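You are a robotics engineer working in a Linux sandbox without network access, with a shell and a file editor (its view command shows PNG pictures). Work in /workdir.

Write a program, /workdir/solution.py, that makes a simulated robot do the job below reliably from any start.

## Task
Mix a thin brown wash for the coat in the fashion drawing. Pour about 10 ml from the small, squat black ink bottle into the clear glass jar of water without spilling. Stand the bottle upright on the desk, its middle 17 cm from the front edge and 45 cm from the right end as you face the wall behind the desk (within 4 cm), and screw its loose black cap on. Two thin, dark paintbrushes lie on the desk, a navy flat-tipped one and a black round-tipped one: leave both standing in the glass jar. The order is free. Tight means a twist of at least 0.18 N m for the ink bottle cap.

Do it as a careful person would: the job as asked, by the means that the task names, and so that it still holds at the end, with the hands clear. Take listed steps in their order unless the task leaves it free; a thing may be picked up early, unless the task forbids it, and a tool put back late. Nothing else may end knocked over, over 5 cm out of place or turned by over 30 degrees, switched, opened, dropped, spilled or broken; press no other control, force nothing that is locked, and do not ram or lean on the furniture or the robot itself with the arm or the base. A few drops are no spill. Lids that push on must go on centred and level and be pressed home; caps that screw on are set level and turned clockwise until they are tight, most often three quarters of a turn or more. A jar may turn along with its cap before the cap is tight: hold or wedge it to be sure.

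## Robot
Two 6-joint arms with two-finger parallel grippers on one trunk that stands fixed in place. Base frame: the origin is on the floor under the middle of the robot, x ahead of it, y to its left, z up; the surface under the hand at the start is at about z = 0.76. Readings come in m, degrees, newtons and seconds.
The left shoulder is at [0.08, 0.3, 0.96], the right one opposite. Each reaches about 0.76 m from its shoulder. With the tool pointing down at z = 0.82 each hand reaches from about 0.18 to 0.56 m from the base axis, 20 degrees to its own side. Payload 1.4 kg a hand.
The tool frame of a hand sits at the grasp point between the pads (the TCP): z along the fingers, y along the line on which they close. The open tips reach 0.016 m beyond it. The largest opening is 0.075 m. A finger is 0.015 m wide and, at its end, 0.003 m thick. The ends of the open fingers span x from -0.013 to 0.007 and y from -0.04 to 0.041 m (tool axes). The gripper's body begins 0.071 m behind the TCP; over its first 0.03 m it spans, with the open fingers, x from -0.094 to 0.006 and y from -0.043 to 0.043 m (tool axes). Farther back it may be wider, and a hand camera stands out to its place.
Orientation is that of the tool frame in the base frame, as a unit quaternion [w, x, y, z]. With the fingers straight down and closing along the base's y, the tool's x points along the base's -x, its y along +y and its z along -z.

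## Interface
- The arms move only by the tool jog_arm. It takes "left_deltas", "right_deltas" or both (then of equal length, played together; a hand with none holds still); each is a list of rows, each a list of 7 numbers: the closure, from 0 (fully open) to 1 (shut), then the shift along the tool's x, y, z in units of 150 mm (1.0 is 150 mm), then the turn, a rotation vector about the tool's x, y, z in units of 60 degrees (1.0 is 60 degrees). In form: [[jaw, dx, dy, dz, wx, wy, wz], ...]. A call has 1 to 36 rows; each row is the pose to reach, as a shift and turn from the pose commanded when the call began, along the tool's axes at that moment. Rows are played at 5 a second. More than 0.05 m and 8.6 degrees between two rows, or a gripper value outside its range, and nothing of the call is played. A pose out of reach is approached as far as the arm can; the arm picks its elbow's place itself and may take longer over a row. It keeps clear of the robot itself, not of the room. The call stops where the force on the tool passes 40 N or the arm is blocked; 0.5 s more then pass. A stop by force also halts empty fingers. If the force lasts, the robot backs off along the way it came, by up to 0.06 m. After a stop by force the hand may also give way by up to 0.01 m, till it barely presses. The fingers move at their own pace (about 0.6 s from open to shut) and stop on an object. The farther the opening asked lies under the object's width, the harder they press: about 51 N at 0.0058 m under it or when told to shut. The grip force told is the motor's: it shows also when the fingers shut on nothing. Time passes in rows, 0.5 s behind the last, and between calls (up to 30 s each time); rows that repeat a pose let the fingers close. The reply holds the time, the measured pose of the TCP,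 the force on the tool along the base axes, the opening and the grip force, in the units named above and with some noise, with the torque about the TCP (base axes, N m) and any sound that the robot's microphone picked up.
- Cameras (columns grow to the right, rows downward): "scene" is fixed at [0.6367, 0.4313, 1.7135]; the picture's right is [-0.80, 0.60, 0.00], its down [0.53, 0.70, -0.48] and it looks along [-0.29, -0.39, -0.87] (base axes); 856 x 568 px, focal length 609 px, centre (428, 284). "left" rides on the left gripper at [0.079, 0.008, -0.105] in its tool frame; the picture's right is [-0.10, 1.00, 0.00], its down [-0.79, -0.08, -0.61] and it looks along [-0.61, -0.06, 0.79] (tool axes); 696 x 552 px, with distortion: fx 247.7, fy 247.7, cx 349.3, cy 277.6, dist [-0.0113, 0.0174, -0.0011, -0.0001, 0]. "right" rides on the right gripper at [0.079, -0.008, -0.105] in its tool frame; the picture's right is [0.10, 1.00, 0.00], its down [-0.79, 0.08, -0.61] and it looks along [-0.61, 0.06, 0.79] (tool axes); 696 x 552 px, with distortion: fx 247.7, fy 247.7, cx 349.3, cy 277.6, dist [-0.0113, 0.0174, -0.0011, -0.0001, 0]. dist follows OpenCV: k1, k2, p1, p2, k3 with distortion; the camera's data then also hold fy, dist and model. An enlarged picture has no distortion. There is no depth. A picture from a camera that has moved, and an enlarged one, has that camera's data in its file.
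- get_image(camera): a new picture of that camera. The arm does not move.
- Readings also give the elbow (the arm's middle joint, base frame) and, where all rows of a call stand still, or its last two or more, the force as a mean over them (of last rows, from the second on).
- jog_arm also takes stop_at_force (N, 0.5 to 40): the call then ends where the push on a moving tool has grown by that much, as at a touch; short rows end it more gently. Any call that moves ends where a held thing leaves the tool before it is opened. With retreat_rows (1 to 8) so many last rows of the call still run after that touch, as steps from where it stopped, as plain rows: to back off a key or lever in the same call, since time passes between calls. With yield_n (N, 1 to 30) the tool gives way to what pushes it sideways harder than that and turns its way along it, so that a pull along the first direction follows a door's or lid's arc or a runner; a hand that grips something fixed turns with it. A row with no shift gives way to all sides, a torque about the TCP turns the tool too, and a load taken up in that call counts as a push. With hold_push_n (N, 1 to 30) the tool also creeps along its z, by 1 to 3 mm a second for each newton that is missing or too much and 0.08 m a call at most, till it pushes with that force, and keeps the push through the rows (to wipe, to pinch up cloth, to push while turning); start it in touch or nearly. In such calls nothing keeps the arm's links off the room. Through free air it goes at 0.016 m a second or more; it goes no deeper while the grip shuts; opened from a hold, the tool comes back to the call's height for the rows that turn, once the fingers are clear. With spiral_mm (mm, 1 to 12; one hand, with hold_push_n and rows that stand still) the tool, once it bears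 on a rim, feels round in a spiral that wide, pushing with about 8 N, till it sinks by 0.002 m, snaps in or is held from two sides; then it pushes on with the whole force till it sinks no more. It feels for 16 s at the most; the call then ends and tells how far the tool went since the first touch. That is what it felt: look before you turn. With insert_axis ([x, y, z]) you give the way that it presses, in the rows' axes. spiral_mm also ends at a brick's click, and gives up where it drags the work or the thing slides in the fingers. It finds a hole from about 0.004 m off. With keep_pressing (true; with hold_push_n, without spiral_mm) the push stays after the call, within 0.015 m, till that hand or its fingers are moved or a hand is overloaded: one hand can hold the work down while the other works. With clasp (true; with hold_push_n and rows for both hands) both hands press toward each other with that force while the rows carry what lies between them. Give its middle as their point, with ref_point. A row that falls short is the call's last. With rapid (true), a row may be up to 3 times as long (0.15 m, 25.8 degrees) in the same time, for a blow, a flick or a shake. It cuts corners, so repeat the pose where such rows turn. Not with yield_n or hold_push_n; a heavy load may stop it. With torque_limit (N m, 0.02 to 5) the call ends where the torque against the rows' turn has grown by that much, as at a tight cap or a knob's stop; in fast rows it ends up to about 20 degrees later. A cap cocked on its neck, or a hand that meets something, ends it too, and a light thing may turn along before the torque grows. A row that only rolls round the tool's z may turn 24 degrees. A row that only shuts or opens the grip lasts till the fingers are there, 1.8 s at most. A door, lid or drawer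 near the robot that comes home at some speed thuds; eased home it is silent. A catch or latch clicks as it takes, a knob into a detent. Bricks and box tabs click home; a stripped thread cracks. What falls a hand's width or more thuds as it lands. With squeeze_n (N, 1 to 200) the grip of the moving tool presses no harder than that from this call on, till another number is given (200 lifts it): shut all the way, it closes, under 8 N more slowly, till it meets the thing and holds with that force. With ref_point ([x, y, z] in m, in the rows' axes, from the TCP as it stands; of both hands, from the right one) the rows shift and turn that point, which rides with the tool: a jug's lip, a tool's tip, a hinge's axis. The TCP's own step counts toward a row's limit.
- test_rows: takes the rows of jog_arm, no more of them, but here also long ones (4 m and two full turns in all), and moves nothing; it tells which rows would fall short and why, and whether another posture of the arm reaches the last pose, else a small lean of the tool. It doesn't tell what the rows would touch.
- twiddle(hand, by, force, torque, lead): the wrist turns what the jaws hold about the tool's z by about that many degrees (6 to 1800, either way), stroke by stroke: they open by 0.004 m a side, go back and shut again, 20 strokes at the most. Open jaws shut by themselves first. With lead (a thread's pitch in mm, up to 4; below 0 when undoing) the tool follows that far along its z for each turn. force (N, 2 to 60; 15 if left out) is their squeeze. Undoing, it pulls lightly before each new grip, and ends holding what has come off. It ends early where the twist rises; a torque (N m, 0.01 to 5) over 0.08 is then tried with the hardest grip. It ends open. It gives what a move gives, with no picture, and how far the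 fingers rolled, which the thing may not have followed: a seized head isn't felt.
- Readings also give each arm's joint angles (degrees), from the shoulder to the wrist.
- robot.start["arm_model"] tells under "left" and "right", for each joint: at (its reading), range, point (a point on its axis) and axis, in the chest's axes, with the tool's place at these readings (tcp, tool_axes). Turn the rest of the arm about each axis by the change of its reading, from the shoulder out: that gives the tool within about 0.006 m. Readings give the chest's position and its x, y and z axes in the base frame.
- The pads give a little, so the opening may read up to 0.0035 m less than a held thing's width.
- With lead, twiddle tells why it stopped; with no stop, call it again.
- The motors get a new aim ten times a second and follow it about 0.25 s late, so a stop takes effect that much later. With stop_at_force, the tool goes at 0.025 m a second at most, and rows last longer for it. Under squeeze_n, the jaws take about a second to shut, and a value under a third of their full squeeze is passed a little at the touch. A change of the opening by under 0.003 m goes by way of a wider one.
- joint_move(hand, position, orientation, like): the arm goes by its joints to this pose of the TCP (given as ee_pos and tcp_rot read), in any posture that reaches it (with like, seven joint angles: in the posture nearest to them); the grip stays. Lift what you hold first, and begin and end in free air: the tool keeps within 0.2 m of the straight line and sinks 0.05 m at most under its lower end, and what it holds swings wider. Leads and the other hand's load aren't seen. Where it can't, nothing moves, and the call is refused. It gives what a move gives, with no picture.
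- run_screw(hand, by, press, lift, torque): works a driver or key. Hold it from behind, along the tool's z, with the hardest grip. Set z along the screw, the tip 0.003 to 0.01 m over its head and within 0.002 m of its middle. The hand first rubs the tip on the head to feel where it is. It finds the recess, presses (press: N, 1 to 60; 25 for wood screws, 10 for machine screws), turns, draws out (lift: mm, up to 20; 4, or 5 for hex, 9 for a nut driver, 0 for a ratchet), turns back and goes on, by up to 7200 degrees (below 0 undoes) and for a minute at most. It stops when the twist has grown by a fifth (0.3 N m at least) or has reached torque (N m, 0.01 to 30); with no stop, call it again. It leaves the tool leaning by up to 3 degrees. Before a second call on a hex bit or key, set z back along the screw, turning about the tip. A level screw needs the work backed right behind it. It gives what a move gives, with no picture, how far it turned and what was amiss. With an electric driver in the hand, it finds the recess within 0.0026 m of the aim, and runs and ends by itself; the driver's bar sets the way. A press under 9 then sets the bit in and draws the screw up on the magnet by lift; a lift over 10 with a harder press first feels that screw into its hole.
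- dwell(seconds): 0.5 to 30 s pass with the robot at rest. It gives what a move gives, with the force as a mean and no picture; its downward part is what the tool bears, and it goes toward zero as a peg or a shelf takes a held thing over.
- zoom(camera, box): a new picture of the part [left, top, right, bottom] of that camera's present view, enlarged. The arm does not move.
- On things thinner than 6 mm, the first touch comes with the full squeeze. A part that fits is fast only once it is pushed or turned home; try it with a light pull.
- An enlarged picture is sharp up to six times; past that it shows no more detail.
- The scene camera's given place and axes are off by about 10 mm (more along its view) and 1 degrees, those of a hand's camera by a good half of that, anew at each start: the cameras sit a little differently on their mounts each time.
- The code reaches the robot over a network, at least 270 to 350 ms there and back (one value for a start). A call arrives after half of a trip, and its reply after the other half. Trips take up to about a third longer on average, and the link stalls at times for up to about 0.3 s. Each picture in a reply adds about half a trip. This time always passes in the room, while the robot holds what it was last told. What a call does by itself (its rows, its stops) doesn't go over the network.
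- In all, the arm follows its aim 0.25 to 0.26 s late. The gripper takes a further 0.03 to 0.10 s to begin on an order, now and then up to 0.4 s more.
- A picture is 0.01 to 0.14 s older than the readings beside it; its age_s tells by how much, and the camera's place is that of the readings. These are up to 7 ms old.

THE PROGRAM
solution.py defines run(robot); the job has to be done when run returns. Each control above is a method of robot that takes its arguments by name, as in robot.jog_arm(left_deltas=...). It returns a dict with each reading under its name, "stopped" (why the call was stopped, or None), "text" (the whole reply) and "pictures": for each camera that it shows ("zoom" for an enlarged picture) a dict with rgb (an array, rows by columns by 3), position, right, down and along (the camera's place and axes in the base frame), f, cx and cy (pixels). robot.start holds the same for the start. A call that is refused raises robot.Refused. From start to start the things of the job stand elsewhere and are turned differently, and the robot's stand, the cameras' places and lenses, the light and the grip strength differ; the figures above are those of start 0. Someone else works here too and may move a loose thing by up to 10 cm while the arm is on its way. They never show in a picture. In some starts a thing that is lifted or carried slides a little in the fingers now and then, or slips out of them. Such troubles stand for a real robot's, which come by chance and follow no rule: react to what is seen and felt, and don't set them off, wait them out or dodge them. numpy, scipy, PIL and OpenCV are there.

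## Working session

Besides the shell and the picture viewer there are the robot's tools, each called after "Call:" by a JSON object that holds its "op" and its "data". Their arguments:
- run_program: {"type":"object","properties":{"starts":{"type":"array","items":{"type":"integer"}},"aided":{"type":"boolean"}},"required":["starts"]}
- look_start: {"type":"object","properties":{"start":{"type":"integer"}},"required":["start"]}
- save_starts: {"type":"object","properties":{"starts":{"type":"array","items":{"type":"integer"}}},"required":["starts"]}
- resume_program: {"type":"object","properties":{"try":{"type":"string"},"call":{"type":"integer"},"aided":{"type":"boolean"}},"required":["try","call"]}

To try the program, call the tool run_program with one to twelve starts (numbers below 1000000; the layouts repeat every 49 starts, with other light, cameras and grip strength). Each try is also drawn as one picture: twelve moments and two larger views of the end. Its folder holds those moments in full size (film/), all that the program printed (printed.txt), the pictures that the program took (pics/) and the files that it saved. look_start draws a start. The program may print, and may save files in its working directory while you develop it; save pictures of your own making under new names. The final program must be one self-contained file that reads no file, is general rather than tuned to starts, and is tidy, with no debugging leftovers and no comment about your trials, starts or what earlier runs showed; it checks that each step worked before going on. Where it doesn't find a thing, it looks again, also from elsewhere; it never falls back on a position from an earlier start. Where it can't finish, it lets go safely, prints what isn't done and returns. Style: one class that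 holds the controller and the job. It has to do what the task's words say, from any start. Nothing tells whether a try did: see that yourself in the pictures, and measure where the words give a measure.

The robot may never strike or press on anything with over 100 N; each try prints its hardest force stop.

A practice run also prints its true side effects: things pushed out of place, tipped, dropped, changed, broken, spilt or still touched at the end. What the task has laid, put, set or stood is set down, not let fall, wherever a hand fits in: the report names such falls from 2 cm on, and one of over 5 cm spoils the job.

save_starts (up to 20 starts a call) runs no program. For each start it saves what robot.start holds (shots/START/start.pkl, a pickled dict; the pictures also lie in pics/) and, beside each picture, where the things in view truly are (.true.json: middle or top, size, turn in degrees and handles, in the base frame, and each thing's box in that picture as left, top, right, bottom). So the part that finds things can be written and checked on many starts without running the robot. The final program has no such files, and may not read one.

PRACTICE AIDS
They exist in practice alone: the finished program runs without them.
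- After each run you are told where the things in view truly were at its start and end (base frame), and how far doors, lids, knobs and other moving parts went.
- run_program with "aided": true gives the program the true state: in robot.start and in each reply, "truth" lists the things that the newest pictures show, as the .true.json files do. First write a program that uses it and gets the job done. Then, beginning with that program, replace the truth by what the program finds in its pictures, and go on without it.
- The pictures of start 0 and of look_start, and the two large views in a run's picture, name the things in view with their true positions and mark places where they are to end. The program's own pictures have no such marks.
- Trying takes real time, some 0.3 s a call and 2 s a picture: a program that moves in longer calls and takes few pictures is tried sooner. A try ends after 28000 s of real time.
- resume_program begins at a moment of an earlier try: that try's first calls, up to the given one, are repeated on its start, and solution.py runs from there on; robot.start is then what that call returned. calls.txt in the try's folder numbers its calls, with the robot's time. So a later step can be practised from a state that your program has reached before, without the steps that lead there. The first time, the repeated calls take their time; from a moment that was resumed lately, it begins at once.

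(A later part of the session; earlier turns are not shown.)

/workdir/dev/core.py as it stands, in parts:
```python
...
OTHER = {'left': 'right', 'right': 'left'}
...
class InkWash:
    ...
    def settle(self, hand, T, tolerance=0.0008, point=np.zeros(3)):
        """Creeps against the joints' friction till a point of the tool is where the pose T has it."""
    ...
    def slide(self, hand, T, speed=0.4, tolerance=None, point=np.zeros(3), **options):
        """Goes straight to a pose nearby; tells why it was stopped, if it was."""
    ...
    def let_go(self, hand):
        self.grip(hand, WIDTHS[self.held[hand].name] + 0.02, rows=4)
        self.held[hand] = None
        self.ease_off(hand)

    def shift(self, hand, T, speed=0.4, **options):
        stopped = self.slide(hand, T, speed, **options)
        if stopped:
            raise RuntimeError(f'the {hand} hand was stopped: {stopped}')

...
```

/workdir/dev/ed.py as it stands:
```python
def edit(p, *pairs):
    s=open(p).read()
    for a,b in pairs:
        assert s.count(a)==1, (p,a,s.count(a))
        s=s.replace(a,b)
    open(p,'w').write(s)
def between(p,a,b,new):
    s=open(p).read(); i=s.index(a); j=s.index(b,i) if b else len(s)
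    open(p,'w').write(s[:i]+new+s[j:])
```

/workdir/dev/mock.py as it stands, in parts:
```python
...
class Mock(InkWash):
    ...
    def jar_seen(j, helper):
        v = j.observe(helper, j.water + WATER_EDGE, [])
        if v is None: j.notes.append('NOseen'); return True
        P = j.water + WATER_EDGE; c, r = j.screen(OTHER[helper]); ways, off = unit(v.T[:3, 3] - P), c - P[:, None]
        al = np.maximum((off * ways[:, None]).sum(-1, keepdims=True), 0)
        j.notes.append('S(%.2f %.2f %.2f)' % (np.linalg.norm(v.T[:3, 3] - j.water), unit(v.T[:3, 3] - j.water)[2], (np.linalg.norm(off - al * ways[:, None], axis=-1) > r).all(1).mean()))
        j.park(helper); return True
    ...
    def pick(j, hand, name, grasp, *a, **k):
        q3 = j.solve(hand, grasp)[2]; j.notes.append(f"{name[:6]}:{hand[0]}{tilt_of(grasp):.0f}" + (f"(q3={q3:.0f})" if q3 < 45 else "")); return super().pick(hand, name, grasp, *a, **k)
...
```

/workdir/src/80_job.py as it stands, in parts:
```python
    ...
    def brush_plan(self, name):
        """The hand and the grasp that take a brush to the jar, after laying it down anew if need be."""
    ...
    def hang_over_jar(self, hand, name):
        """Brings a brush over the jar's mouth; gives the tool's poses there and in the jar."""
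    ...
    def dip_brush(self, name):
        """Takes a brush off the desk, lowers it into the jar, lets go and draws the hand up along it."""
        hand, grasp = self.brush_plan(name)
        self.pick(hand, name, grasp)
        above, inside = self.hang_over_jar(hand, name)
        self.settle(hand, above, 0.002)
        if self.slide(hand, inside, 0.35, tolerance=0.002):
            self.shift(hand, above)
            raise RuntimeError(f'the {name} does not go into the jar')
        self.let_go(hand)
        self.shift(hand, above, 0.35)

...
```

```bash
cd /workdir && cat src/60_survey*; cat dev/devbase.py dev/full.py
```

```text
    # ------------------------------------------------------------ looking

    def screen(self, hand):
        """Centres and radii of balls that amply cover an arm and a bulky load."""
        q, bulky = self.joints(hand), self.held[hand] and self.held[hand].name not in BRUSHES
        centres, radii = self.balls(hand, q, loaded=bulky)
        upper_arm = apply(self.true_chain(hand, q)[1], np.linspace(-0.03, 0.24, 10)[:, None] * EZ)
        return np.r_[centres, upper_arm], 1.15 * (np.r_[radii, np.full(10, 0.035)] + 0.012)

    def mask_robot(self, view):
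        """Marks the pixels that the robot may cover."""
        parts = [] if view.hand else [(TRUNK_BALLS[:, :3], 1.4 * TRUNK_BALLS[:, 3])]
        parts += [self.screen(hand) for hand in SIDE if hand != view.hand]
        covered = np.zeros(view.clear.shape, np.uint8)
        centres, radii = (np.concatenate(column) for column in zip(*parts))
        for uv, radius, depth in zip(project(view, centres), radii, (centres - view.T[:3, 3]) @ view.T[:3, 2]):
            if depth > 0.02 and uv[0] > -9000:
                cv2.circle(covered, (int(uv[0]), int(uv[1])), int(view.f * radius / depth), 1, -1)
        view.clear &= covered == 0
        if view.hand:
            self.mask_own_hand(view, view.hand)

    def mask_own_hand(self, view, hand):
        """Marks the pixels that the camera's own gripper covers."""
        local = SimpleNamespace(**{**vars(view), 'T': self.mount(hand)})
        fingers = finger_points(self.opening(hand))
        body = np.stack(grid((-0.1, -0.04, 0.008), (-0.07, 0, 0.07), (-0.06, -0.09, -0.105)), -1)
        covered = np.zeros(view.clear.shape, np.uint8)
        for part in (fingers[fingers[:, 1] < 0], fingers[fingers[:, 1] > 0], body):
            uv = project(local, part) if len(part) else np.zeros((0, 2))
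            if np.any(uv[:, 0] > -9000):
                cv2.fillConvexPoly(covered, cv2.convexHull(uv[uv[:, 0] > -9000].astype(np.int32)), 1)
        size = 2 * int(view.f / 90) + 1
        view.clear &= cv2.dilate(covered, np.ones((size, size), np.uint8)) == 0

    def zoom(self, camera, points, least):
        """An enlarged picture around points, at least so many pixels of the whole view wide."""
        T = self.camera(camera) if camera in SIDE else self.scene
        whole = make_view(self.lenses[camera], T)
        uv = project(whole, np.atleast_2d(points))
        uv = uv[uv[:, 0] > -9000]
        size = np.array(whole.rgb.shape[1::-1])
        if not len(uv):
            return None
        low, high = np.clip(uv.min(0), 0, size), np.clip(uv.max(0), 0, size)
        if np.any(uv.max(0) < 8) or np.any(uv.min(0) > size - 8):
            return None
        half = size / 2 * min(max(((high - low) / size).max(), least / size[0]), 1)
        middle = np.clip((low + high) / 2, half, size - half)
        box = [int(v) for v in np.r_[middle - half, middle + half]]
        view = make_view(self.call('zoom', camera=camera, box=box)['pictures']['zoom'], T)
        view.hand = camera if camera in SIDE else None
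        self.mask_robot(view)
        return view

    def look(self, hand, rough=False):
        """A picture of a hand's camera. Where it shows enough of the desk, it adds to the arm's calibration."""
        picture = self.call('get_image', camera=hand)['pictures'][hand]
        view = make_view(picture, self.camera(hand))
        view.hand = hand
        self.mask_robot(view)
        view.fix = locate(view, self.plan, self.reference, rough)
        if view.fix:
            view.fix.hand, view.fix.q, view.fix.slack = hand, self.joints(hand), self.slack[hand]
            self.fixes.append(view.fix)
            if not rough:
                self.fit_arms()
        return view

    def scene_tiles(self):
        """The desk within reach, as enlarged pictures of the scene camera."""
        tiles = []
        for x, y in zip(*grid((0.3, 0.66), (-0.42, 0.0, 0.42))):
            corners = on_desk(np.stack(grid((x - 0.19, x + 0.19), (y - 0.22, y + 0.22)), -1))
            tiles.append(self.zoom('scene', corners, 140))
        return [tile for tile in tiles if tile is not None]

    def draw_reference(self, tiles):
        total, count = 0, 0
        for tile in tiles:
            tile.T = self.scene
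            pattern, mask = grain(tile, self.plan)
            total, count = total + pattern, count + mask
        self.reference = (total / np.maximum(count, 1)).astype(np.float32)

    # ------------------------------------------------------------ calibration

    def arm_misfit(self, hand, errors, carry=lambda T: T):
        """How far an arm with these errors is from explaining its camera's fixes, in standard deviations."""
        misfit = [(errors - ERROR_MEAN) / ERROR_SPREAD]
        mount, fixes = self.mount(hand, errors), [fix for fix in self.fixes if fix.hand == hand]
        if fixes:
            q, slack = np.array([fix.q for fix in fixes]), np.array([fix.slack for fix in fixes])
            model = self.true_chain(hand, q, errors, slack)[-1] @ mount
            seen = carry(np.array([fix.T for fix in fixes]))
            off = np.c_[turn_of(seen[:, :3, :3] @ inv(model)[:, :3, :3]), (seen - model)[:, :3, 3] * 1000]
            misfit.append((off / np.hypot([fix.spread for fix in fixes], (0.08,) * 3 + (0.35,) * 3)).ravel())
        if hand in self.tips:
            tips = apply(inv(mount), FINGER_TIPS)
            misfit.append((tips / tips[:, 2:] - self.tips[hand])[:, :2].ravel() / 0.003)
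        return np.concatenate(misfit)

    def fit_arms(self):
        for hand in SIDE:
            self.errors[hand] = least_squares(lambda errors: self.arm_misfit(hand, errors), self.errors[hand],
                                              loss='soft_l1', f_scale=2, x_scale=ERROR_SPREAD, max_nfev=8).x

    def calibrate(self):
        """Finds the scene camera's true pose and the errors of both arms from the fixes."""
        seen = [(fix.points - self.scene[:3, 3]) @ self.scene[:3, :3] for fix in self.fixes]

        def refit(tilt):
            scene = nudged(self.scene, np.r_[tilt, 0, 0, 0, 0])
            return scene, [fit_camera(fix.T, fix.directions, hit(scene, s)) for fix, s in zip(self.fixes, seen)]

        tilt = least_squares(lambda t: np.concatenate([fit[1] for fit in refit(t - 1)[1]] + [(t - 1) * 0.3]),
                             np.ones(2), loss='soft_l1', f_scale=0.4, diff_step=0.02, max_nfev=8).x - 1
        self.scene, fits = refit(tilt)
        for fix, fit in zip(self.fixes, fits):
            fix.T = fit[0]
        centre = on_desk(self.scene[:3, 3])

        def carried(x, T):
            R = rot(EZ, x[2])
            return pose(R @ T[..., :3, :3],
                        centre + (1 + x[3] / 1000) * (T[..., :3, 3] - centre) @ R.T + np.r_[x[:2], 0] / 1000)

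        def misfit(x):
            return np.concatenate([x[:4] / (12, 12, 1.2, 20)] + [self.arm_misfit(hand, errors, lambda T: carried(x, T))
                                                                 for hand, errors in zip(SIDE, np.split(x[4:], 2))])

        x = least_squares(misfit, np.r_[np.zeros(4), ERROR_MEAN, ERROR_MEAN], max_nfev=15).x
        x = least_squares(misfit, x, loss='soft_l1', f_scale=2, max_nfev=15).x
        self.errors = dict(zip(SIDE, np.split(x[4:], 2)))
        self.scene = carried(x, self.scene)
        for fix in self.fixes:
            fix.T = carried(x, fix.T)

    def park(self, hand):
        """Draws an arm back to its own side, out of the cameras' way."""
        postures = np.array([(SIDE[hand] * 58, *bends, 0, 0.0) for bends in ((-5, 112, 38), (-20, 135, 25))])
        parked = postures[np.argmax(np.minimum(self.room(hand, postures, OPEN, ('other',), False), 0))]
        if np.abs(self.joints(hand) - parked).max() > 3:
            self.jaw[hand] = self.jaw[hand] if self.held[hand] else OPEN
            self.travel(hand, parked)

    def park_both(self, first):
        """Draws both arms back; the second goes first if it is in the way."""
        try:
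            self.park(first)
        except RuntimeError:
            self.park(OTHER[first])
            self.park(first)
        self.park(OTHER[first])

    def survey_postures(self, hand, count):
        """Varied postures from which a hand's camera sees much of the desk's grain."""
        n = 2500
        place = np.c_[self.random.uniform((0.22, -0.6), (0.68, 0.6), (n, 2)), self.random.uniform(0.92, 1.0, n)]
        heading = heading_of(place - shoulder(hand)) + self.random.uniform(-90, 90, n)
        R = leaning(heading, self.random.uniform(0, 60, n)) @ rot(EZ, self.random.uniform(-180, 180, n))
        q = self.solve(hand, pose(R, place))
        q = q[(joint_room(q) > 6) & (q[:, 2] > 48) & (q[:, 2] < 140) & (q[:, 1] > -30)]
        q = q[self.room(hand, q) > 0.03]
        known = ndimage.uniform_filter((self.reference != 0).astype(np.float32), 31)
        through = np.c_[np.stack(grid(np.linspace(-1.1, 1.1, 9), np.linspace(-1.0, -0.15, 5)), -1), np.ones(45)]
        share = []
        for T in self.true_chain(hand, q)[-1] @ self.mount(hand):
            points = hit(T, through)
            near = ((through @ T[:3, :3].T)[:, 2] < 0) & (np.linalg.norm(points - T[:3, 3], axis=1) < 0.5)
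            share.append(np.mean(near * sample(known, cells(self.plan, points))))
        share = np.array(share)
        if not len(q):
            return []
        q = q[share >= min(0.45, np.sort(share)[::-1][:40][-1])]
        scale = np.array([18, 18, 25, 25, 18, 55])
        chosen = [np.argmin(np.linalg.norm((q - np.median(q, 0)) / scale, axis=1))]
        while len(chosen) < min(count, len(q)):
            chosen.append(np.argmax(cdist(q / scale, q[chosen] / scale).min(1)))
        left, order = list(q[chosen]), [self.joints(hand)]
        while left:
            order.append(left.pop(int(np.argmin([np.abs(p - order[-1]).max() for p in left]))))
        return order[1:]

    def tour(self, hand, count, rough=False):
        """Pictures of a hand's camera from all over the desk."""
        views = []
        for q in self.survey_postures(hand, count):
            path = self.route(hand, q)
            if path is not None and not self.follow(hand, path):
                self.call('dwell', seconds=0.5)
                views.append(self.look(hand, rough=rough))
        return views

    def survey(self):
        """Finds the desk, calibrates the cameras and the arms, and gives the pictures taken."""
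        first, self.fixes = make_view(self.lenses['scene']), []
        self.desk = find_desk([first])[0]
        for hand in SIDE:
            self.anchor(hand)
            self.slide(hand, shifted(self.tcp(hand), 0.035 * EZ), speed=0.6)
            self.park(hand)
        whole = make_view(self.call('get_image', camera='scene')['pictures']['scene'], self.scene)
        self.desk = find_desk([first, whole])[0]
        tiles = self.scene_tiles()
        self.draw_reference(tiles)
        views = []
        for hand in SIDE:
            for count in (7, 6):
                views += [view for view in self.tour(hand, count, rough=True) if view.fix]
                if sum(view.hand == hand for view in views) >= 5:
                    break
            else:
                raise RuntimeError(f'the {hand} camera does not recognise the desk')
            self.tips[hand] = finger_tips([view for view in views if view.hand == hand], hand)
            self.park(hand)
        self.calibrate()
        self.draw_reference(tiles)
        whole.T = self.scene
        for view in views:
            view.T = view.fix.T
        views = tiles + views
        self.desk, complete = find_desk([whole] + views)
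        for hand in ('right', 'left'):
            if not complete:
                self.desk, complete = find_desk([whole] + views + self.tour(hand, 8))
                self.park(hand)
        return views


# ================= dev harness
import pickle, time, traceback, os


def START0():
    return pickle.load(open('/workdir/shots/0/start.pkl', 'rb'))


class Slim(pickle.Pickler):
    def reducer_override(self, o):
        if isinstance(o, SimpleNamespace) and hasattr(o, 'rgb'):
            return SimpleNamespace, (), {k: v for k, v in vars(o).items() if not (isinstance(v, np.ndarray) and v.shape[:2] == o.rgb.shape[:2] and k not in ('rgb', 'clear'))}
        return NotImplemented


def views_in(o):
    if isinstance(o, SimpleNamespace) and hasattr(o, 'rgb'): yield o
    elif isinstance(o, dict):
        for v in o.values(): yield from views_in(v)
    elif isinstance(o, (list, tuple)):
        for v in o: yield from views_in(v)


def fatten(v):
    if not hasattr(v, 'light'):
        for k, x in vars(make_view(dict(rgb=v.rgb, f=v.f, cx=0, cy=0), v.T)).items():
            if not hasattr(v, k): setattr(v, k, x)


class Dev(InkWash):
    count = 0
    log = None

    def call(self, name, **a):
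        r = super().call(name, **a)
        self.count += 1
        if self.log is not None and 'left_ee_pos' in r:
            self.log.append(dict(n=self.count, name=name, args={k: v for k, v in a.items() if 'deltas' not in k},
                                 r={k: v for k, v in r.items() if k not in ('pictures',)},
                                 aim={h: np.array(self.aim[h]) for h in SIDE}))
        return r

    def dump(self, name, **extra):
        d = {k: v for k, v in vars(self).items() if k not in ('robot',)}
        d['count'] = self.count
        d['plan'] = None
        with open(name + '.pkl', 'wb') as f:
            Slim(f).dump((d, extra))
        print('DUMP', name, 'after call', self.count, 't', self.now['time_s'])

    @classmethod
    def restore(cls, robot, path):
        self = cls.__new__(cls)
        d, extra = pickle.load(open(path, 'rb'))
        d.pop('lead', None); d.pop('load', None); d.setdefault('command', dict(d['aim']))
        InkWash.__init__(self, SimpleNamespace(start=START0())); d.pop('plan'); vars(self).update(d)
        for v in views_in((d, extra)): fatten(v)
        self.fixes = [SimpleNamespace(hand=v.hand, q=v.q, slack=v.slack, T=v.T, **vars(v.match)) if hasattr(v, 'match') else v for v in self.fixes]
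        self.robot = robot
        if self.water is None and 'jar' in self.where: self.water = on_desk(self.where['jar'][:3, 3], self.level - DESK)
        return self, extra


def save(name, view):
    cv2.imwrite(name + '.png', np.ascontiguousarray(view.rgb[..., ::-1]))

def tru(reply, *names):
    return [t for t in reply.get('truth', []) if any(n in t['name'] for n in names)]

np.set_printoptions(precision=3, suppress=True, linewidth=200)


def setup(robot, path):
    job, ex = Dev.restore(robot, path); job.log = []
    views = ex['tiles'] + ex['views']
    job.desk = find_desk([ex['whole']] + views)[0]; job.floor = DESK + 0.008
    pl = search_plan(job.desk, 0.002)
    job.water = find_jar(views, pl); job.jar = on_desk(job.water); job.bottle = find_bottle(views, pl)
    job.cap = find_cap(views, search_plan(job.desk, 0.001))
    job.posts = dict(jar=(job.jar, 0.042, DESK + 0.11), bottle=(job.bottle, 0.024, DESK + 0.05))
    desk, known = from_above(views, job.plan, 0.004, ('desk',))
    lit = ((desk < 0.5) & known & (np.linalg.norm(job.plan.points - job.cap, axis=-1) > 0.0165)).astype(np.float32)
    job.litter = cv2.GaussianBlur(lit, (0, 0), 1.5)
    return job


def marked(name, view, T, profile):
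    im = np.ascontiguousarray(view.rgb[..., ::-1]).copy()
    for p in project(view, outline(view, T, profile)[0]): cv2.circle(im, tuple(int(x) for x in np.clip(p + .5, -99, 9999)), 1, (0, 255, 0), -1)
    cv2.imwrite(name + '.png', im)


def close(job, name, hand, T, spread, profile=CAP, more=()):
    v = job.zoom(hand, job.camera(hand), around(apply(T, profile[-1, 1] / 2 * EZ), profile[:, 0].max() + 0.015), 116)
    N, sup = fit_shape([v, *more], T, profile, spread, 0.005)
    marked(name, v, N, profile); D = inv(T) @ N
    print(name, 'sup %.2f' % sup, D[:3, 3] * 1000, turn_of(D[:3, :3]))
    return N


def state(job, h, tag='', names=('ink bottle',)):
    r = job.now; T = job.tcp(h)
    print(tag, 'p', np.round(T[:3, 3] * 1000, 1), 'yaw %.1f tilt %.1f' % (heading_of(T[:3, 0]), np.degrees(np.arccos(-T[2, 2]))), 'lead', np.round(job.lead(h), 2), 'F', r.get(h + '_mean force', r[h + '_force']), 'M', r[h + '_torque'], r['stopped'] or '',
          [(t['centre'], t['yaw'], t['tilt']) for t in tru(r, *names)], [l for l in r['text'].split('\n') if 'sound' in l or 'heard' in l])


def key_of(r): return np.r_[r['time_s'] / 1000, r['left_ee_pos'], r['right_ee_pos']]


def resumed(cls, robot):
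    import glob
    k = key_of(robot.start)
    best = min(glob.glob('/workdir/runs/*/*.key'), key=lambda f: (round(np.abs(np.loadtxt(f) - k).max(), 5), -os.path.getmtime(f)))
    print('resuming', best, np.abs(np.loadtxt(best) - k).max())
    job, ex = cls.restore(robot, best[:-4] + '.pkl'); job.log = None
    return job, ex


TRUE = {'bottle': 'ink bottle', 'cap': 'ink bottle cap', 'jar': 'jar of clean water', 'black brush': 'black round brush', 'navy brush': 'navy flat brush'}


class Talk(Dev):
    shots = 0
    def say(self, *a): print('[%d %.0fs]' % (self.count, self.now['time_s']), *a)
    def dump(self, name, **extra):
        vars(self).pop('last', None)
        super().dump(name, **extra); np.savetxt(name + '.key', key_of(self.now))
    def call(self, name, **a):
        r = super().call(name, **a)
        for l in r.get('text', '').split('\n'):
            if 'sound' in l.lower() or 'heard' in l or 'microphone' in l: self.say('SOUND', l)
        if r.get('stopped'): self.say('STOPPED', r['stopped'])
        if r.get('truth') and 'pictures' in r and r['pictures']: self.truth = {t['name']: t for t in r['truth']}
        return r
    def true(self, name):
        t = getattr(self, 'truth', {}).get(TRUE[name]); return t and (t['centre'], t.get('yaw'), t.get('tilt'))
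    def zoom(self, *a):
        self.last = super().zoom(*a); return self.last
    def close_up(self, hand, name, T, *a, **k):
        global fit_shape
        real, got = fit_shape, []
        def spy(*a, **k): r = real(*a, **k); got.append((a[0], *r)); return r
        fit_shape = spy
        try: N = super().close_up(hand, name, T, *a, **k)
        finally: fit_shape = real
        for views, M, sup in got:
            D = inv(T) @ M
            for i, v in enumerate(views): marked('c%03d_%d_%s' % (self.count, i, name[:5]), v, M, self.shape(name))
            self.say('close', hand, name, 'held' if self.held[hand] and self.held[hand].name == name else '', 'sup %.2f' % sup, np.round(D[:3, 3] * 1000, 1), np.round(turn_of(D[:3, :3]), 1), 'at', np.round(M[:3, 3], 4), 'tilt %.1f' % tilt_of(M), self.true(name) or '')
        return N
    def find_water(self, views, near=None):
        global fit_shape
        real, got = fit_shape, []
        def spy(*a, **k): r = real(*a, **k); got.append(r); return r
        fit_shape = spy
        try: w = super().find_water(views, near)
        finally: fit_shape = real
        if near is not None:
            self.say('jar', [v.hand for v in views][:4], None if w is None else np.round((w - near) * 1000, 1), [(np.round((T[:3, 3] - near)[:2] * 1000).tolist(), round(float(s), 2)) for T, s in got], 'steep', [round(float(unit(v.T[:3, 3] - near)[2]), 2) for v in views[:3]], 'shown', [round(float(shown(v, near + WATER_EDGE).mean()), 2) for v in views[:3]], self.true('jar') or '')
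            if getattr(self, 'keep_views', 0):
                with open('jar%03d.pkl' % self.count, 'wb') as f: Slim(f).dump((views, near, self.desk, self.level, self.pours))
        return w
    def jar_seen(self, *a):
        self.keep_views = 1
        try: d = super().jar_seen(*a)
        finally: self.keep_views = 0
        self.say('jar seen', d); return d
    def jar_in_place(self, *a):
        d = super().jar_in_place(*a)
        if not d: self.say('JAR MOVED', np.round(self.place('jar'), 4), self.true('jar') or '')
        return d
    def hangs_true(self, hand):
        global find_swivel
        real, name = find_swivel, self.held[hand].name
        def spy(views, tool, held, along):
            w = real(views, tool, held, along)
            with open('swivel%03d.pkl' % self.count, 'wb') as f: Slim(f).dump((views, tool, held, along))
            sc = rod_scores(views, tool @ pivot(rot(EY, np.arange(-100, 100, 0.5)), TIP * EZ) @ held, along)
            self.say('swivel', [v.hand for v in views], w, 'best %.2f at %.1f' % (sc.max(), sc.argmax() / 2 - 100), 'open', self.opening(hand), 'believed', np.round(apply(tool @ held, BRUSHES[name][3] / 2 * EZ), 3), 'tilt %.0f' % tilt_of(tool @ held), self.true(name) or '')
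            return w
        find_swivel = spy
        try: return super().hangs_true(hand)
        finally: find_swivel = real
    def ink_has_arrived(self, *a):
        d = super().ink_has_arrived(*a); self.say('ink arrived', d); return d
    def settle(self, hand, T, tolerance=0.0008, *a, **k):
        d = super().settle(hand, T, tolerance, *a, **k)
        if d > tolerance + 0.0005: self.say('UNSETTLED', hand, '%.1f' % (d * 1000), np.round((T - self.tcp(hand))[:3, 3] * 1000, 1), 'q', np.round(self.joints(hand), 1), 'lead', np.round(self.lead(hand), 1), 'F', self.now[hand + '_force'], self.now['text'][:150].split('\n')[0])
        return d
    def hold(self, hand, name, *a, **k):
        try: return super().hold(hand, name, *a, **k)
        finally: self.say('hold', hand, name, self.opening(hand), self.now[hand + '_finger_force'], 'lean %.0f' % tilt_of(self.tcp(hand)), 'F', self.now[hand + '_force'])
    def grip(self, hand, opening, *a, **k):
        r = super().grip(hand, opening, *a, **k)
        if opening == 0: self.say('shut', hand, r, self.now[hand + '_finger_force'], 'tip z %.1f' % (apply(self.tcp(hand), TIP * EZ)[2] * 1000 - 760))
        return r
    def twist(self, hand):
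        m = super().twist(hand); o = OTHER[hand]
        if getattr(self, 'said', None) != self.count:
            self.say('twist %.2f other %.2f' % (m, self.now[o + '_torque'][2]), 'lead', np.round(self.lead(hand), 1), np.round(self.lead(o), 1), 'F', self.now[hand + '_force'], self.now[o + '_force'], 'M', self.now[hand + '_torque'], 'open', self.opening(hand), self.opening(o))
        self.said = self.count
        return m
    def bear_down(self, hand, force):
        super().bear_down(hand, force); h = self.held[hand]
        self.say('press', force, self.now[hand + '_force'], 'M', self.now[hand + '_torque'], 'z %.1f' % (((self.tcp(hand) @ h.T) if h else self.tcp(hand))[2, 3] * 1000 - 760))
    def tip(self, hand, *a):
        super().tip(hand, *a); self.say('tip', a, '%.1f' % self.tipped(hand), 'lip', np.round((apply(self.tcp(hand) @ self.held[hand].T, LIP) - self.place('jar')) * 1000, 1))
    def take_stock(self, views):
        if self.level: self.dump('stock%03d' % self.count, views=views)
        super().take_stock(views); self.say('stock', {k: np.round(T[:3, 3], 3).tolist() for k, T in self.where.items()}, 'level %.4f' % (self.level or 0), 'cap z', self.where['cap'][2, 2] if 'cap' in self.where else None)
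    def see_standing(self, name):
        n = super().see_standing(name); self.say('standing', name, n, n and 'tilt %.0f' % tilt_of(self.standing[name])); return n
    def attempt(self, step, *a):
        if self.now['time_s'] - self.t0 > LIMIT: raise SystemError('time')
        def logged(*a):
            try: step(*a)
            except Exception:
                traceback.print_exc(file=__import__('sys').stdout, limit=-4); raise
        super().attempt(logged, *a)
        if self.troubled:
            self.troubles += 1; self.dump('trouble%03d' % self.count)
            if self.troubles > TROUBLES: raise SystemError('troubles')
        return not self.troubled
    def recover(self):
        try: super().recover()
        except Exception:
            traceback.print_exc(file=__import__('sys').stdout, limit=-4); raise


def staged(name):
    def method(self, *a, **k):
        if name in STAGES: self.dump('%s%03d' % (name, self.count))
        self.say('>', name, *[x for x in a if isinstance(x, str)])
        return getattr(super(Talk, self), name)(*a, **k)
    setattr(Talk, name, method)
STAGES = ('pour', 'start_cap', 'run_cap_down', 'tighten_cap', 'stand_bottle', 'stand_brush')
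for _n in STAGES + ('pick', 'put', 'drag_cap', 'hand_over', 'lay_cap_on', 'turn_cap', 'carry', 'let_go', 'look_around', 'check_bottle', 'observe'): staged(_n)
LIMIT, TROUBLES = 1500, 4

def run(robot):
    job = resumed(Talk, robot)[0] if robot.start['time_s'] > 1 else Talk(robot)
    job.t0, job.troubles = robot.start['time_s'], 0
    try: job.work()
    except Exception: traceback.print_exc(file=__import__('sys').stdout, limit=-2)
    job.say('END', job.done, np.round(apply(inv(job.desk), job.where['bottle'][:3, 3]), 3) if 'bottle' in job.where else None)
```

```bash
cd /workdir && python3 - <<'EOF'
import sys; sys.path.insert(0,'dev')
from ed import *
edit('src/80_job.py', ('''        """Takes a brush off the desk, lowers it into the jar, lets go and draws the hand up along it."""
        hand, grasp = self.brush_plan(name)
        self.pick(hand, name, grasp)
        above, inside = self.hang_over_jar(hand, name)
        self.settle(hand, above, 0.002)
        if self.slide(hand, inside, 0.35, tolerance=0.002):
            self.shift(hand, above)
            raise RuntimeError(f'the {name} does not go into the jar')
        self.let_go(hand)
''', '''        """Takes a brush off the desk and lowers it into the jar; lets go once the jar shows around it, and draws the
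        hand up along it."""
        hand, grasp = self.brush_plan(name)
        self.pick(hand, name, grasp)
        for wary in (True, True, False):
            above, inside = self.hang_over_jar(hand, name)
            self.settle(hand, above, 0.002)
            if self.slide(hand, inside, 0.35, tolerance=0.002):
                self.shift(hand, above)
                raise RuntimeError(f'the {name} does not go into the jar')
            if not wary or self.jar_seen(OTHER[hand]):
                break
            self.shift(hand, above, 0.35)
        self.let_go(hand)
'''))
EOF
dev/mk.sh dev/full.py; cat dev/mock.py | head -120
```

```text
built
from ld import *
import core, time, sys, traceback, os
core.bending = lambda hand, q: np.zeros(np.shape(q))
class Refused(Exception): pass
def guard(h, Q, op): return guard_distance(h, Q, op) + 0.002
class Fake:
    Refused = Refused
    def __init__(s, st):
        s.start = st; s.q = {}; s.t = 0; s.n = 0; s.op = {h: 0.075 for h in SIDE}; s.width = {h: 0 for h in SIDE}
        for h in SIDE: s.q[h] = qs(st, h)
        s.cmd = dict(s.q); s.watch = None; s.keep = {h: 0 for h in SIDE}
    def reply(s):
        r = dict(stopped=None, time_s=s.t, text=''); s.n += 1; s.t += 0.4
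        for h in SIDE:
            q, k = s.q[h], SIDE[h]
            r[h + '_joint angles'] = [-k * q[0], q[1], 0, q[2], q[3], 90 - k * q[4], -k * q[5]]
            r[h + '_ee_pos'] = forward(h, q)[:3, 3]; r[h + '_opening'] = s.op[h]
            r[h + '_torque'] = -0.6 * forward(h, q)[:3, 2]; r[h + '_force'] = np.zeros(3); r[h + '_finger_force'] = 0
        return r
    def dwell(s, seconds): s.t += seconds; return s.reply()
    def joint_move(s, hand, **a): s.cmd[hand] = s.q[hand]; return s.reply()
    def jog_arm(s, **a):
        for h in SIDE:
            if h + '_deltas' not in a: continue
            rows = np.array(a[h + '_deltas']); assert np.isfinite(rows).all() and 1 <= len(rows) <= 36, rows
            T = pose(turned(rows[:, 4:] * 60), rows[:, 1:4] * 0.15); P = np.r_[np.eye(4)[None], T]
            if np.linalg.norm(np.diff(P[:, :3, 3], axis=0), axis=1).max() > 0.05 or np.linalg.norm(turn_of((inv(P[:-1]) @ P[1:])[:, :3, :3]), axis=1).max() > 8.6: raise Refused('row too long')
            Q = inverse(h, forward(h, s.cmd[h]) @ T); assert np.isfinite(Q).all(), 'unreachable'
            g = guard(h, Q, s.op[h])
            if g.min() < 0.0: print('GUARD', h, '%.4f' % g.min(), Q[g.argmin()].round())
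            for q in Q: s.q[h] = np.clip(s.q[h], q - 0.75 * FRICTION, q + 0.75 * FRICTION)
            s.cmd[h] = Q[-1]; s.t += len(rows) / 5 + 0.5
            if rows[-1, 0] < 0.99: s.keep[h] = 0
            s.op[h] = max((1 - rows[-1, 0]) * 0.075, s.width[h], s.keep[h])
            if s.watch: s.watch(h, Q)
        return s.reply()
_g = {}
def gaps0():
    if not _g:
        if os.path.exists('/tmp/gaps0.pkl'): _g.update(pickle.load(open('/tmp/gaps0.pkl', 'rb')))
        else:
            job, ex = survey(2); views = ex['tiles'] + ex['views']; job.desk = find_desk([ex['whole']] + views)[0]
            bare, known = from_above(views, job.plan, 0.004, ('desk',))
            job.take_stock(views)
            _g.update(bare=bare, known=known, desk=job.desk, where=job.where, plan=job.plan); pickle.dump(_g, open('/tmp/gaps0.pkl', 'wb'))
    return _g
class Mock(InkWash):
    def __init__(j, s, change=None):
        super().__init__(Fake(start(s))); j.s = s; j.change = change; j.notes = []; j.least = 1
    def survey(j):
        j.desk = deskT(j.s)
        if os.environ.get('SEED'):
            g = np.random.default_rng(int(os.environ['SEED']) * 100 + j.s)
            for h in SIDE: j.errors[h] = ERROR_MEAN + ERROR_SPREAD * np.clip(g.normal(size=18), -2, 2)
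        for h in SIDE: j.anchor(h); j.slide(h, shifted(j.tcp(h), 0.035 * EZ)); j.park(h)
    def take_stock(j, views):
        t = truth(j.s); g = gaps0(); M = j.desk @ inv(g['desk'])
        j.note('jar', pose(p=on_desk(t['jar of clean water']['centre']))); j.note('bottle', pose(p=on_desk(t['ink bottle']['centre'])))
        j.note('cap', pose(p=on_desk(t['ink bottle cap']['centre']))); j.level = DESK + 0.062; j.water = on_desk(j.place('jar'), 0.062)
        for n in BRUSHES: j.note(n, M @ g['where'][n])
        P = apply(inv(M), j.plan.points); clutter = sample((g['bare'] < 0.5) & g['known'], cells(g['plan'], P)) > 0.5
        for n, r in (('jar', 0.09), ('bottle', 0.05), ('cap', 0.017)): clutter &= np.linalg.norm(P - g['where'][n][:3, 3], axis=-1) > r
        x, y, _ = np.moveaxis(apply(inv(j.desk), j.plan.points), -1, 0)
        j.gaps = ndimage.distance_transform_edt(~ndimage.binary_opening(clutter) & (x > 0) & (y > 0)).astype(np.float32) * j.plan.step
        j.floor = LOW_FLOOR
        if j.change: j.change(j)
    def look(j, hand, **k): return SimpleNamespace(T=j.camera(hand))
    def zoom(j, *a, **k): return None
    def look_around(j): pass
    def jar_in_place(j, helper):
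        if j.held[OTHER[helper]]:
            j.see(j.observe(helper, j.water + WATER_EDGE, []), j.water, EZ, 'j')
            j.park(helper)
        return True
    def jar_seen(j, helper):
        v = j.observe(helper, j.water + WATER_EDGE, [])
        if v is None: j.notes.append('NOseen'); return True
        P = j.water + WATER_EDGE; c, r = j.screen(OTHER[helper]); ways, off = unit(v.T[:3, 3] - P), c - P[:, None]
        al = np.maximum((off * ways[:, None]).sum(-1, keepdims=True), 0)
        j.notes.append('S(%.2f %.2f %.2f)' % (np.linalg.norm(v.T[:3, 3] - j.water), unit(v.T[:3, 3] - j.water)[2], (np.linalg.norm(off - al * ways[:, None], axis=-1) > r).all(1).mean()))
        j.park(helper); return True
    def hangs_true(j, hand):
        p = apply(j.tcp(hand) @ j.held[hand].T, 0.08 * EZ); j.see(j.observe(OTHER[hand], apply(j.tcp(hand) @ j.held[hand].T, np.linspace(0.04, 0.1, 12)[:, None] * EZ), [], j.tcp(hand)[:3, 1]), p, j.tcp(hand)[:3, 1], 'h')
        j.park(OTHER[hand]); return True
    def see(j, v, p, n, tag):
        if v is None: return j.notes.append('NO' + tag)
        d = p - v.T[:3, 3]
        if np.linalg.norm(d) > 0.35 or abs(unit(d) @ n) < 0.55: j.notes.append('%s(%.2f %.2f)' % (tag, np.linalg.norm(d), abs(unit(d) @ n)))
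    def check_bottle(j): j.park_both('right'); p = j.place('bottle') + 0.03 * EZ; j.see(j.observe(nearer_hand(p), p[None], []), p, EZ, 'b'); j.done.add('seen')
    def ink_has_arrived(j, h): return True
    def close_up(j, hand, name, T, *a, **k): return T
    def shut(j, hand, name, width): j.robot.width[hand] = width - 0.001; super().shut(hand, name, width); j.robot.width[hand] = 0; j.robot.keep[hand] = width - 0.001
    def twist(j, hand): return 1
    def tighten_cap(j):
        b = j.best_brace(on_desk(j.place('bottle'))); j.notes.append('brace%.1f%s' % (b[0], (b[1] or '-')[0])); super().tighten_cap()
    def see_standing(j, name):
        def fake(views, jar, name):
            if len(views) < 2: j.notes.append('fewviews')
            T = j.last_dip; return pivot(rot(np.cross(EZ, T[:3, 2]), (33 - tilt_of(T)) / 2), T[:3, 3]) @ T
        core.find_standing = fake
        return super().see_standing(name)
    def best_dip(j, hand, held):
        r = super().best_dip(hand, held); j.last_dip = r[1][1] @ held.T; return r
    def pick(j, hand, name, grasp, *a, **k):
        q3 = j.solve(hand, grasp)[2]; j.notes.append(f"{name[:6]}:{hand[0]}{tilt_of(grasp):.0f}" + (f"(q3={q3:.0f})" if q3 < 45 else "")); return super().pick(hand, name, grasp, *a, **k)
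    def drag_cap(j, hand): r = super().drag_cap(hand); j.notes.append(('drag' if r else 'nodrag') + hand[0]); return r
    def attempt(j, step, *a):
        try: step(*a); return True
        except (RuntimeError, Refused) as e:
            j.notes.append('TROUBLE ' + str(e))
            if os.environ.get('TB'): traceback.print_exc()
            raise SystemError
def go(s, change=None, cls=None):
    j = (cls or Mock)(s, change); t = time.process_time()
    try: j.work()
    except SystemError: pass
    except Exception: traceback.print_exc()
    b = apply(inv(j.desk), j.where['bottle'][:3, 3]) - GOAL if 'bottle' in j.where else None
    print(s, len(j.done), ' '.join(j.notes), 'calls', j.robot.n, 'T %.0f cpu %.0f' % (j.robot.t, time.process_time() - t), None if b is None else np.round(b[:2] * 1000), flush=True)
    return j
```

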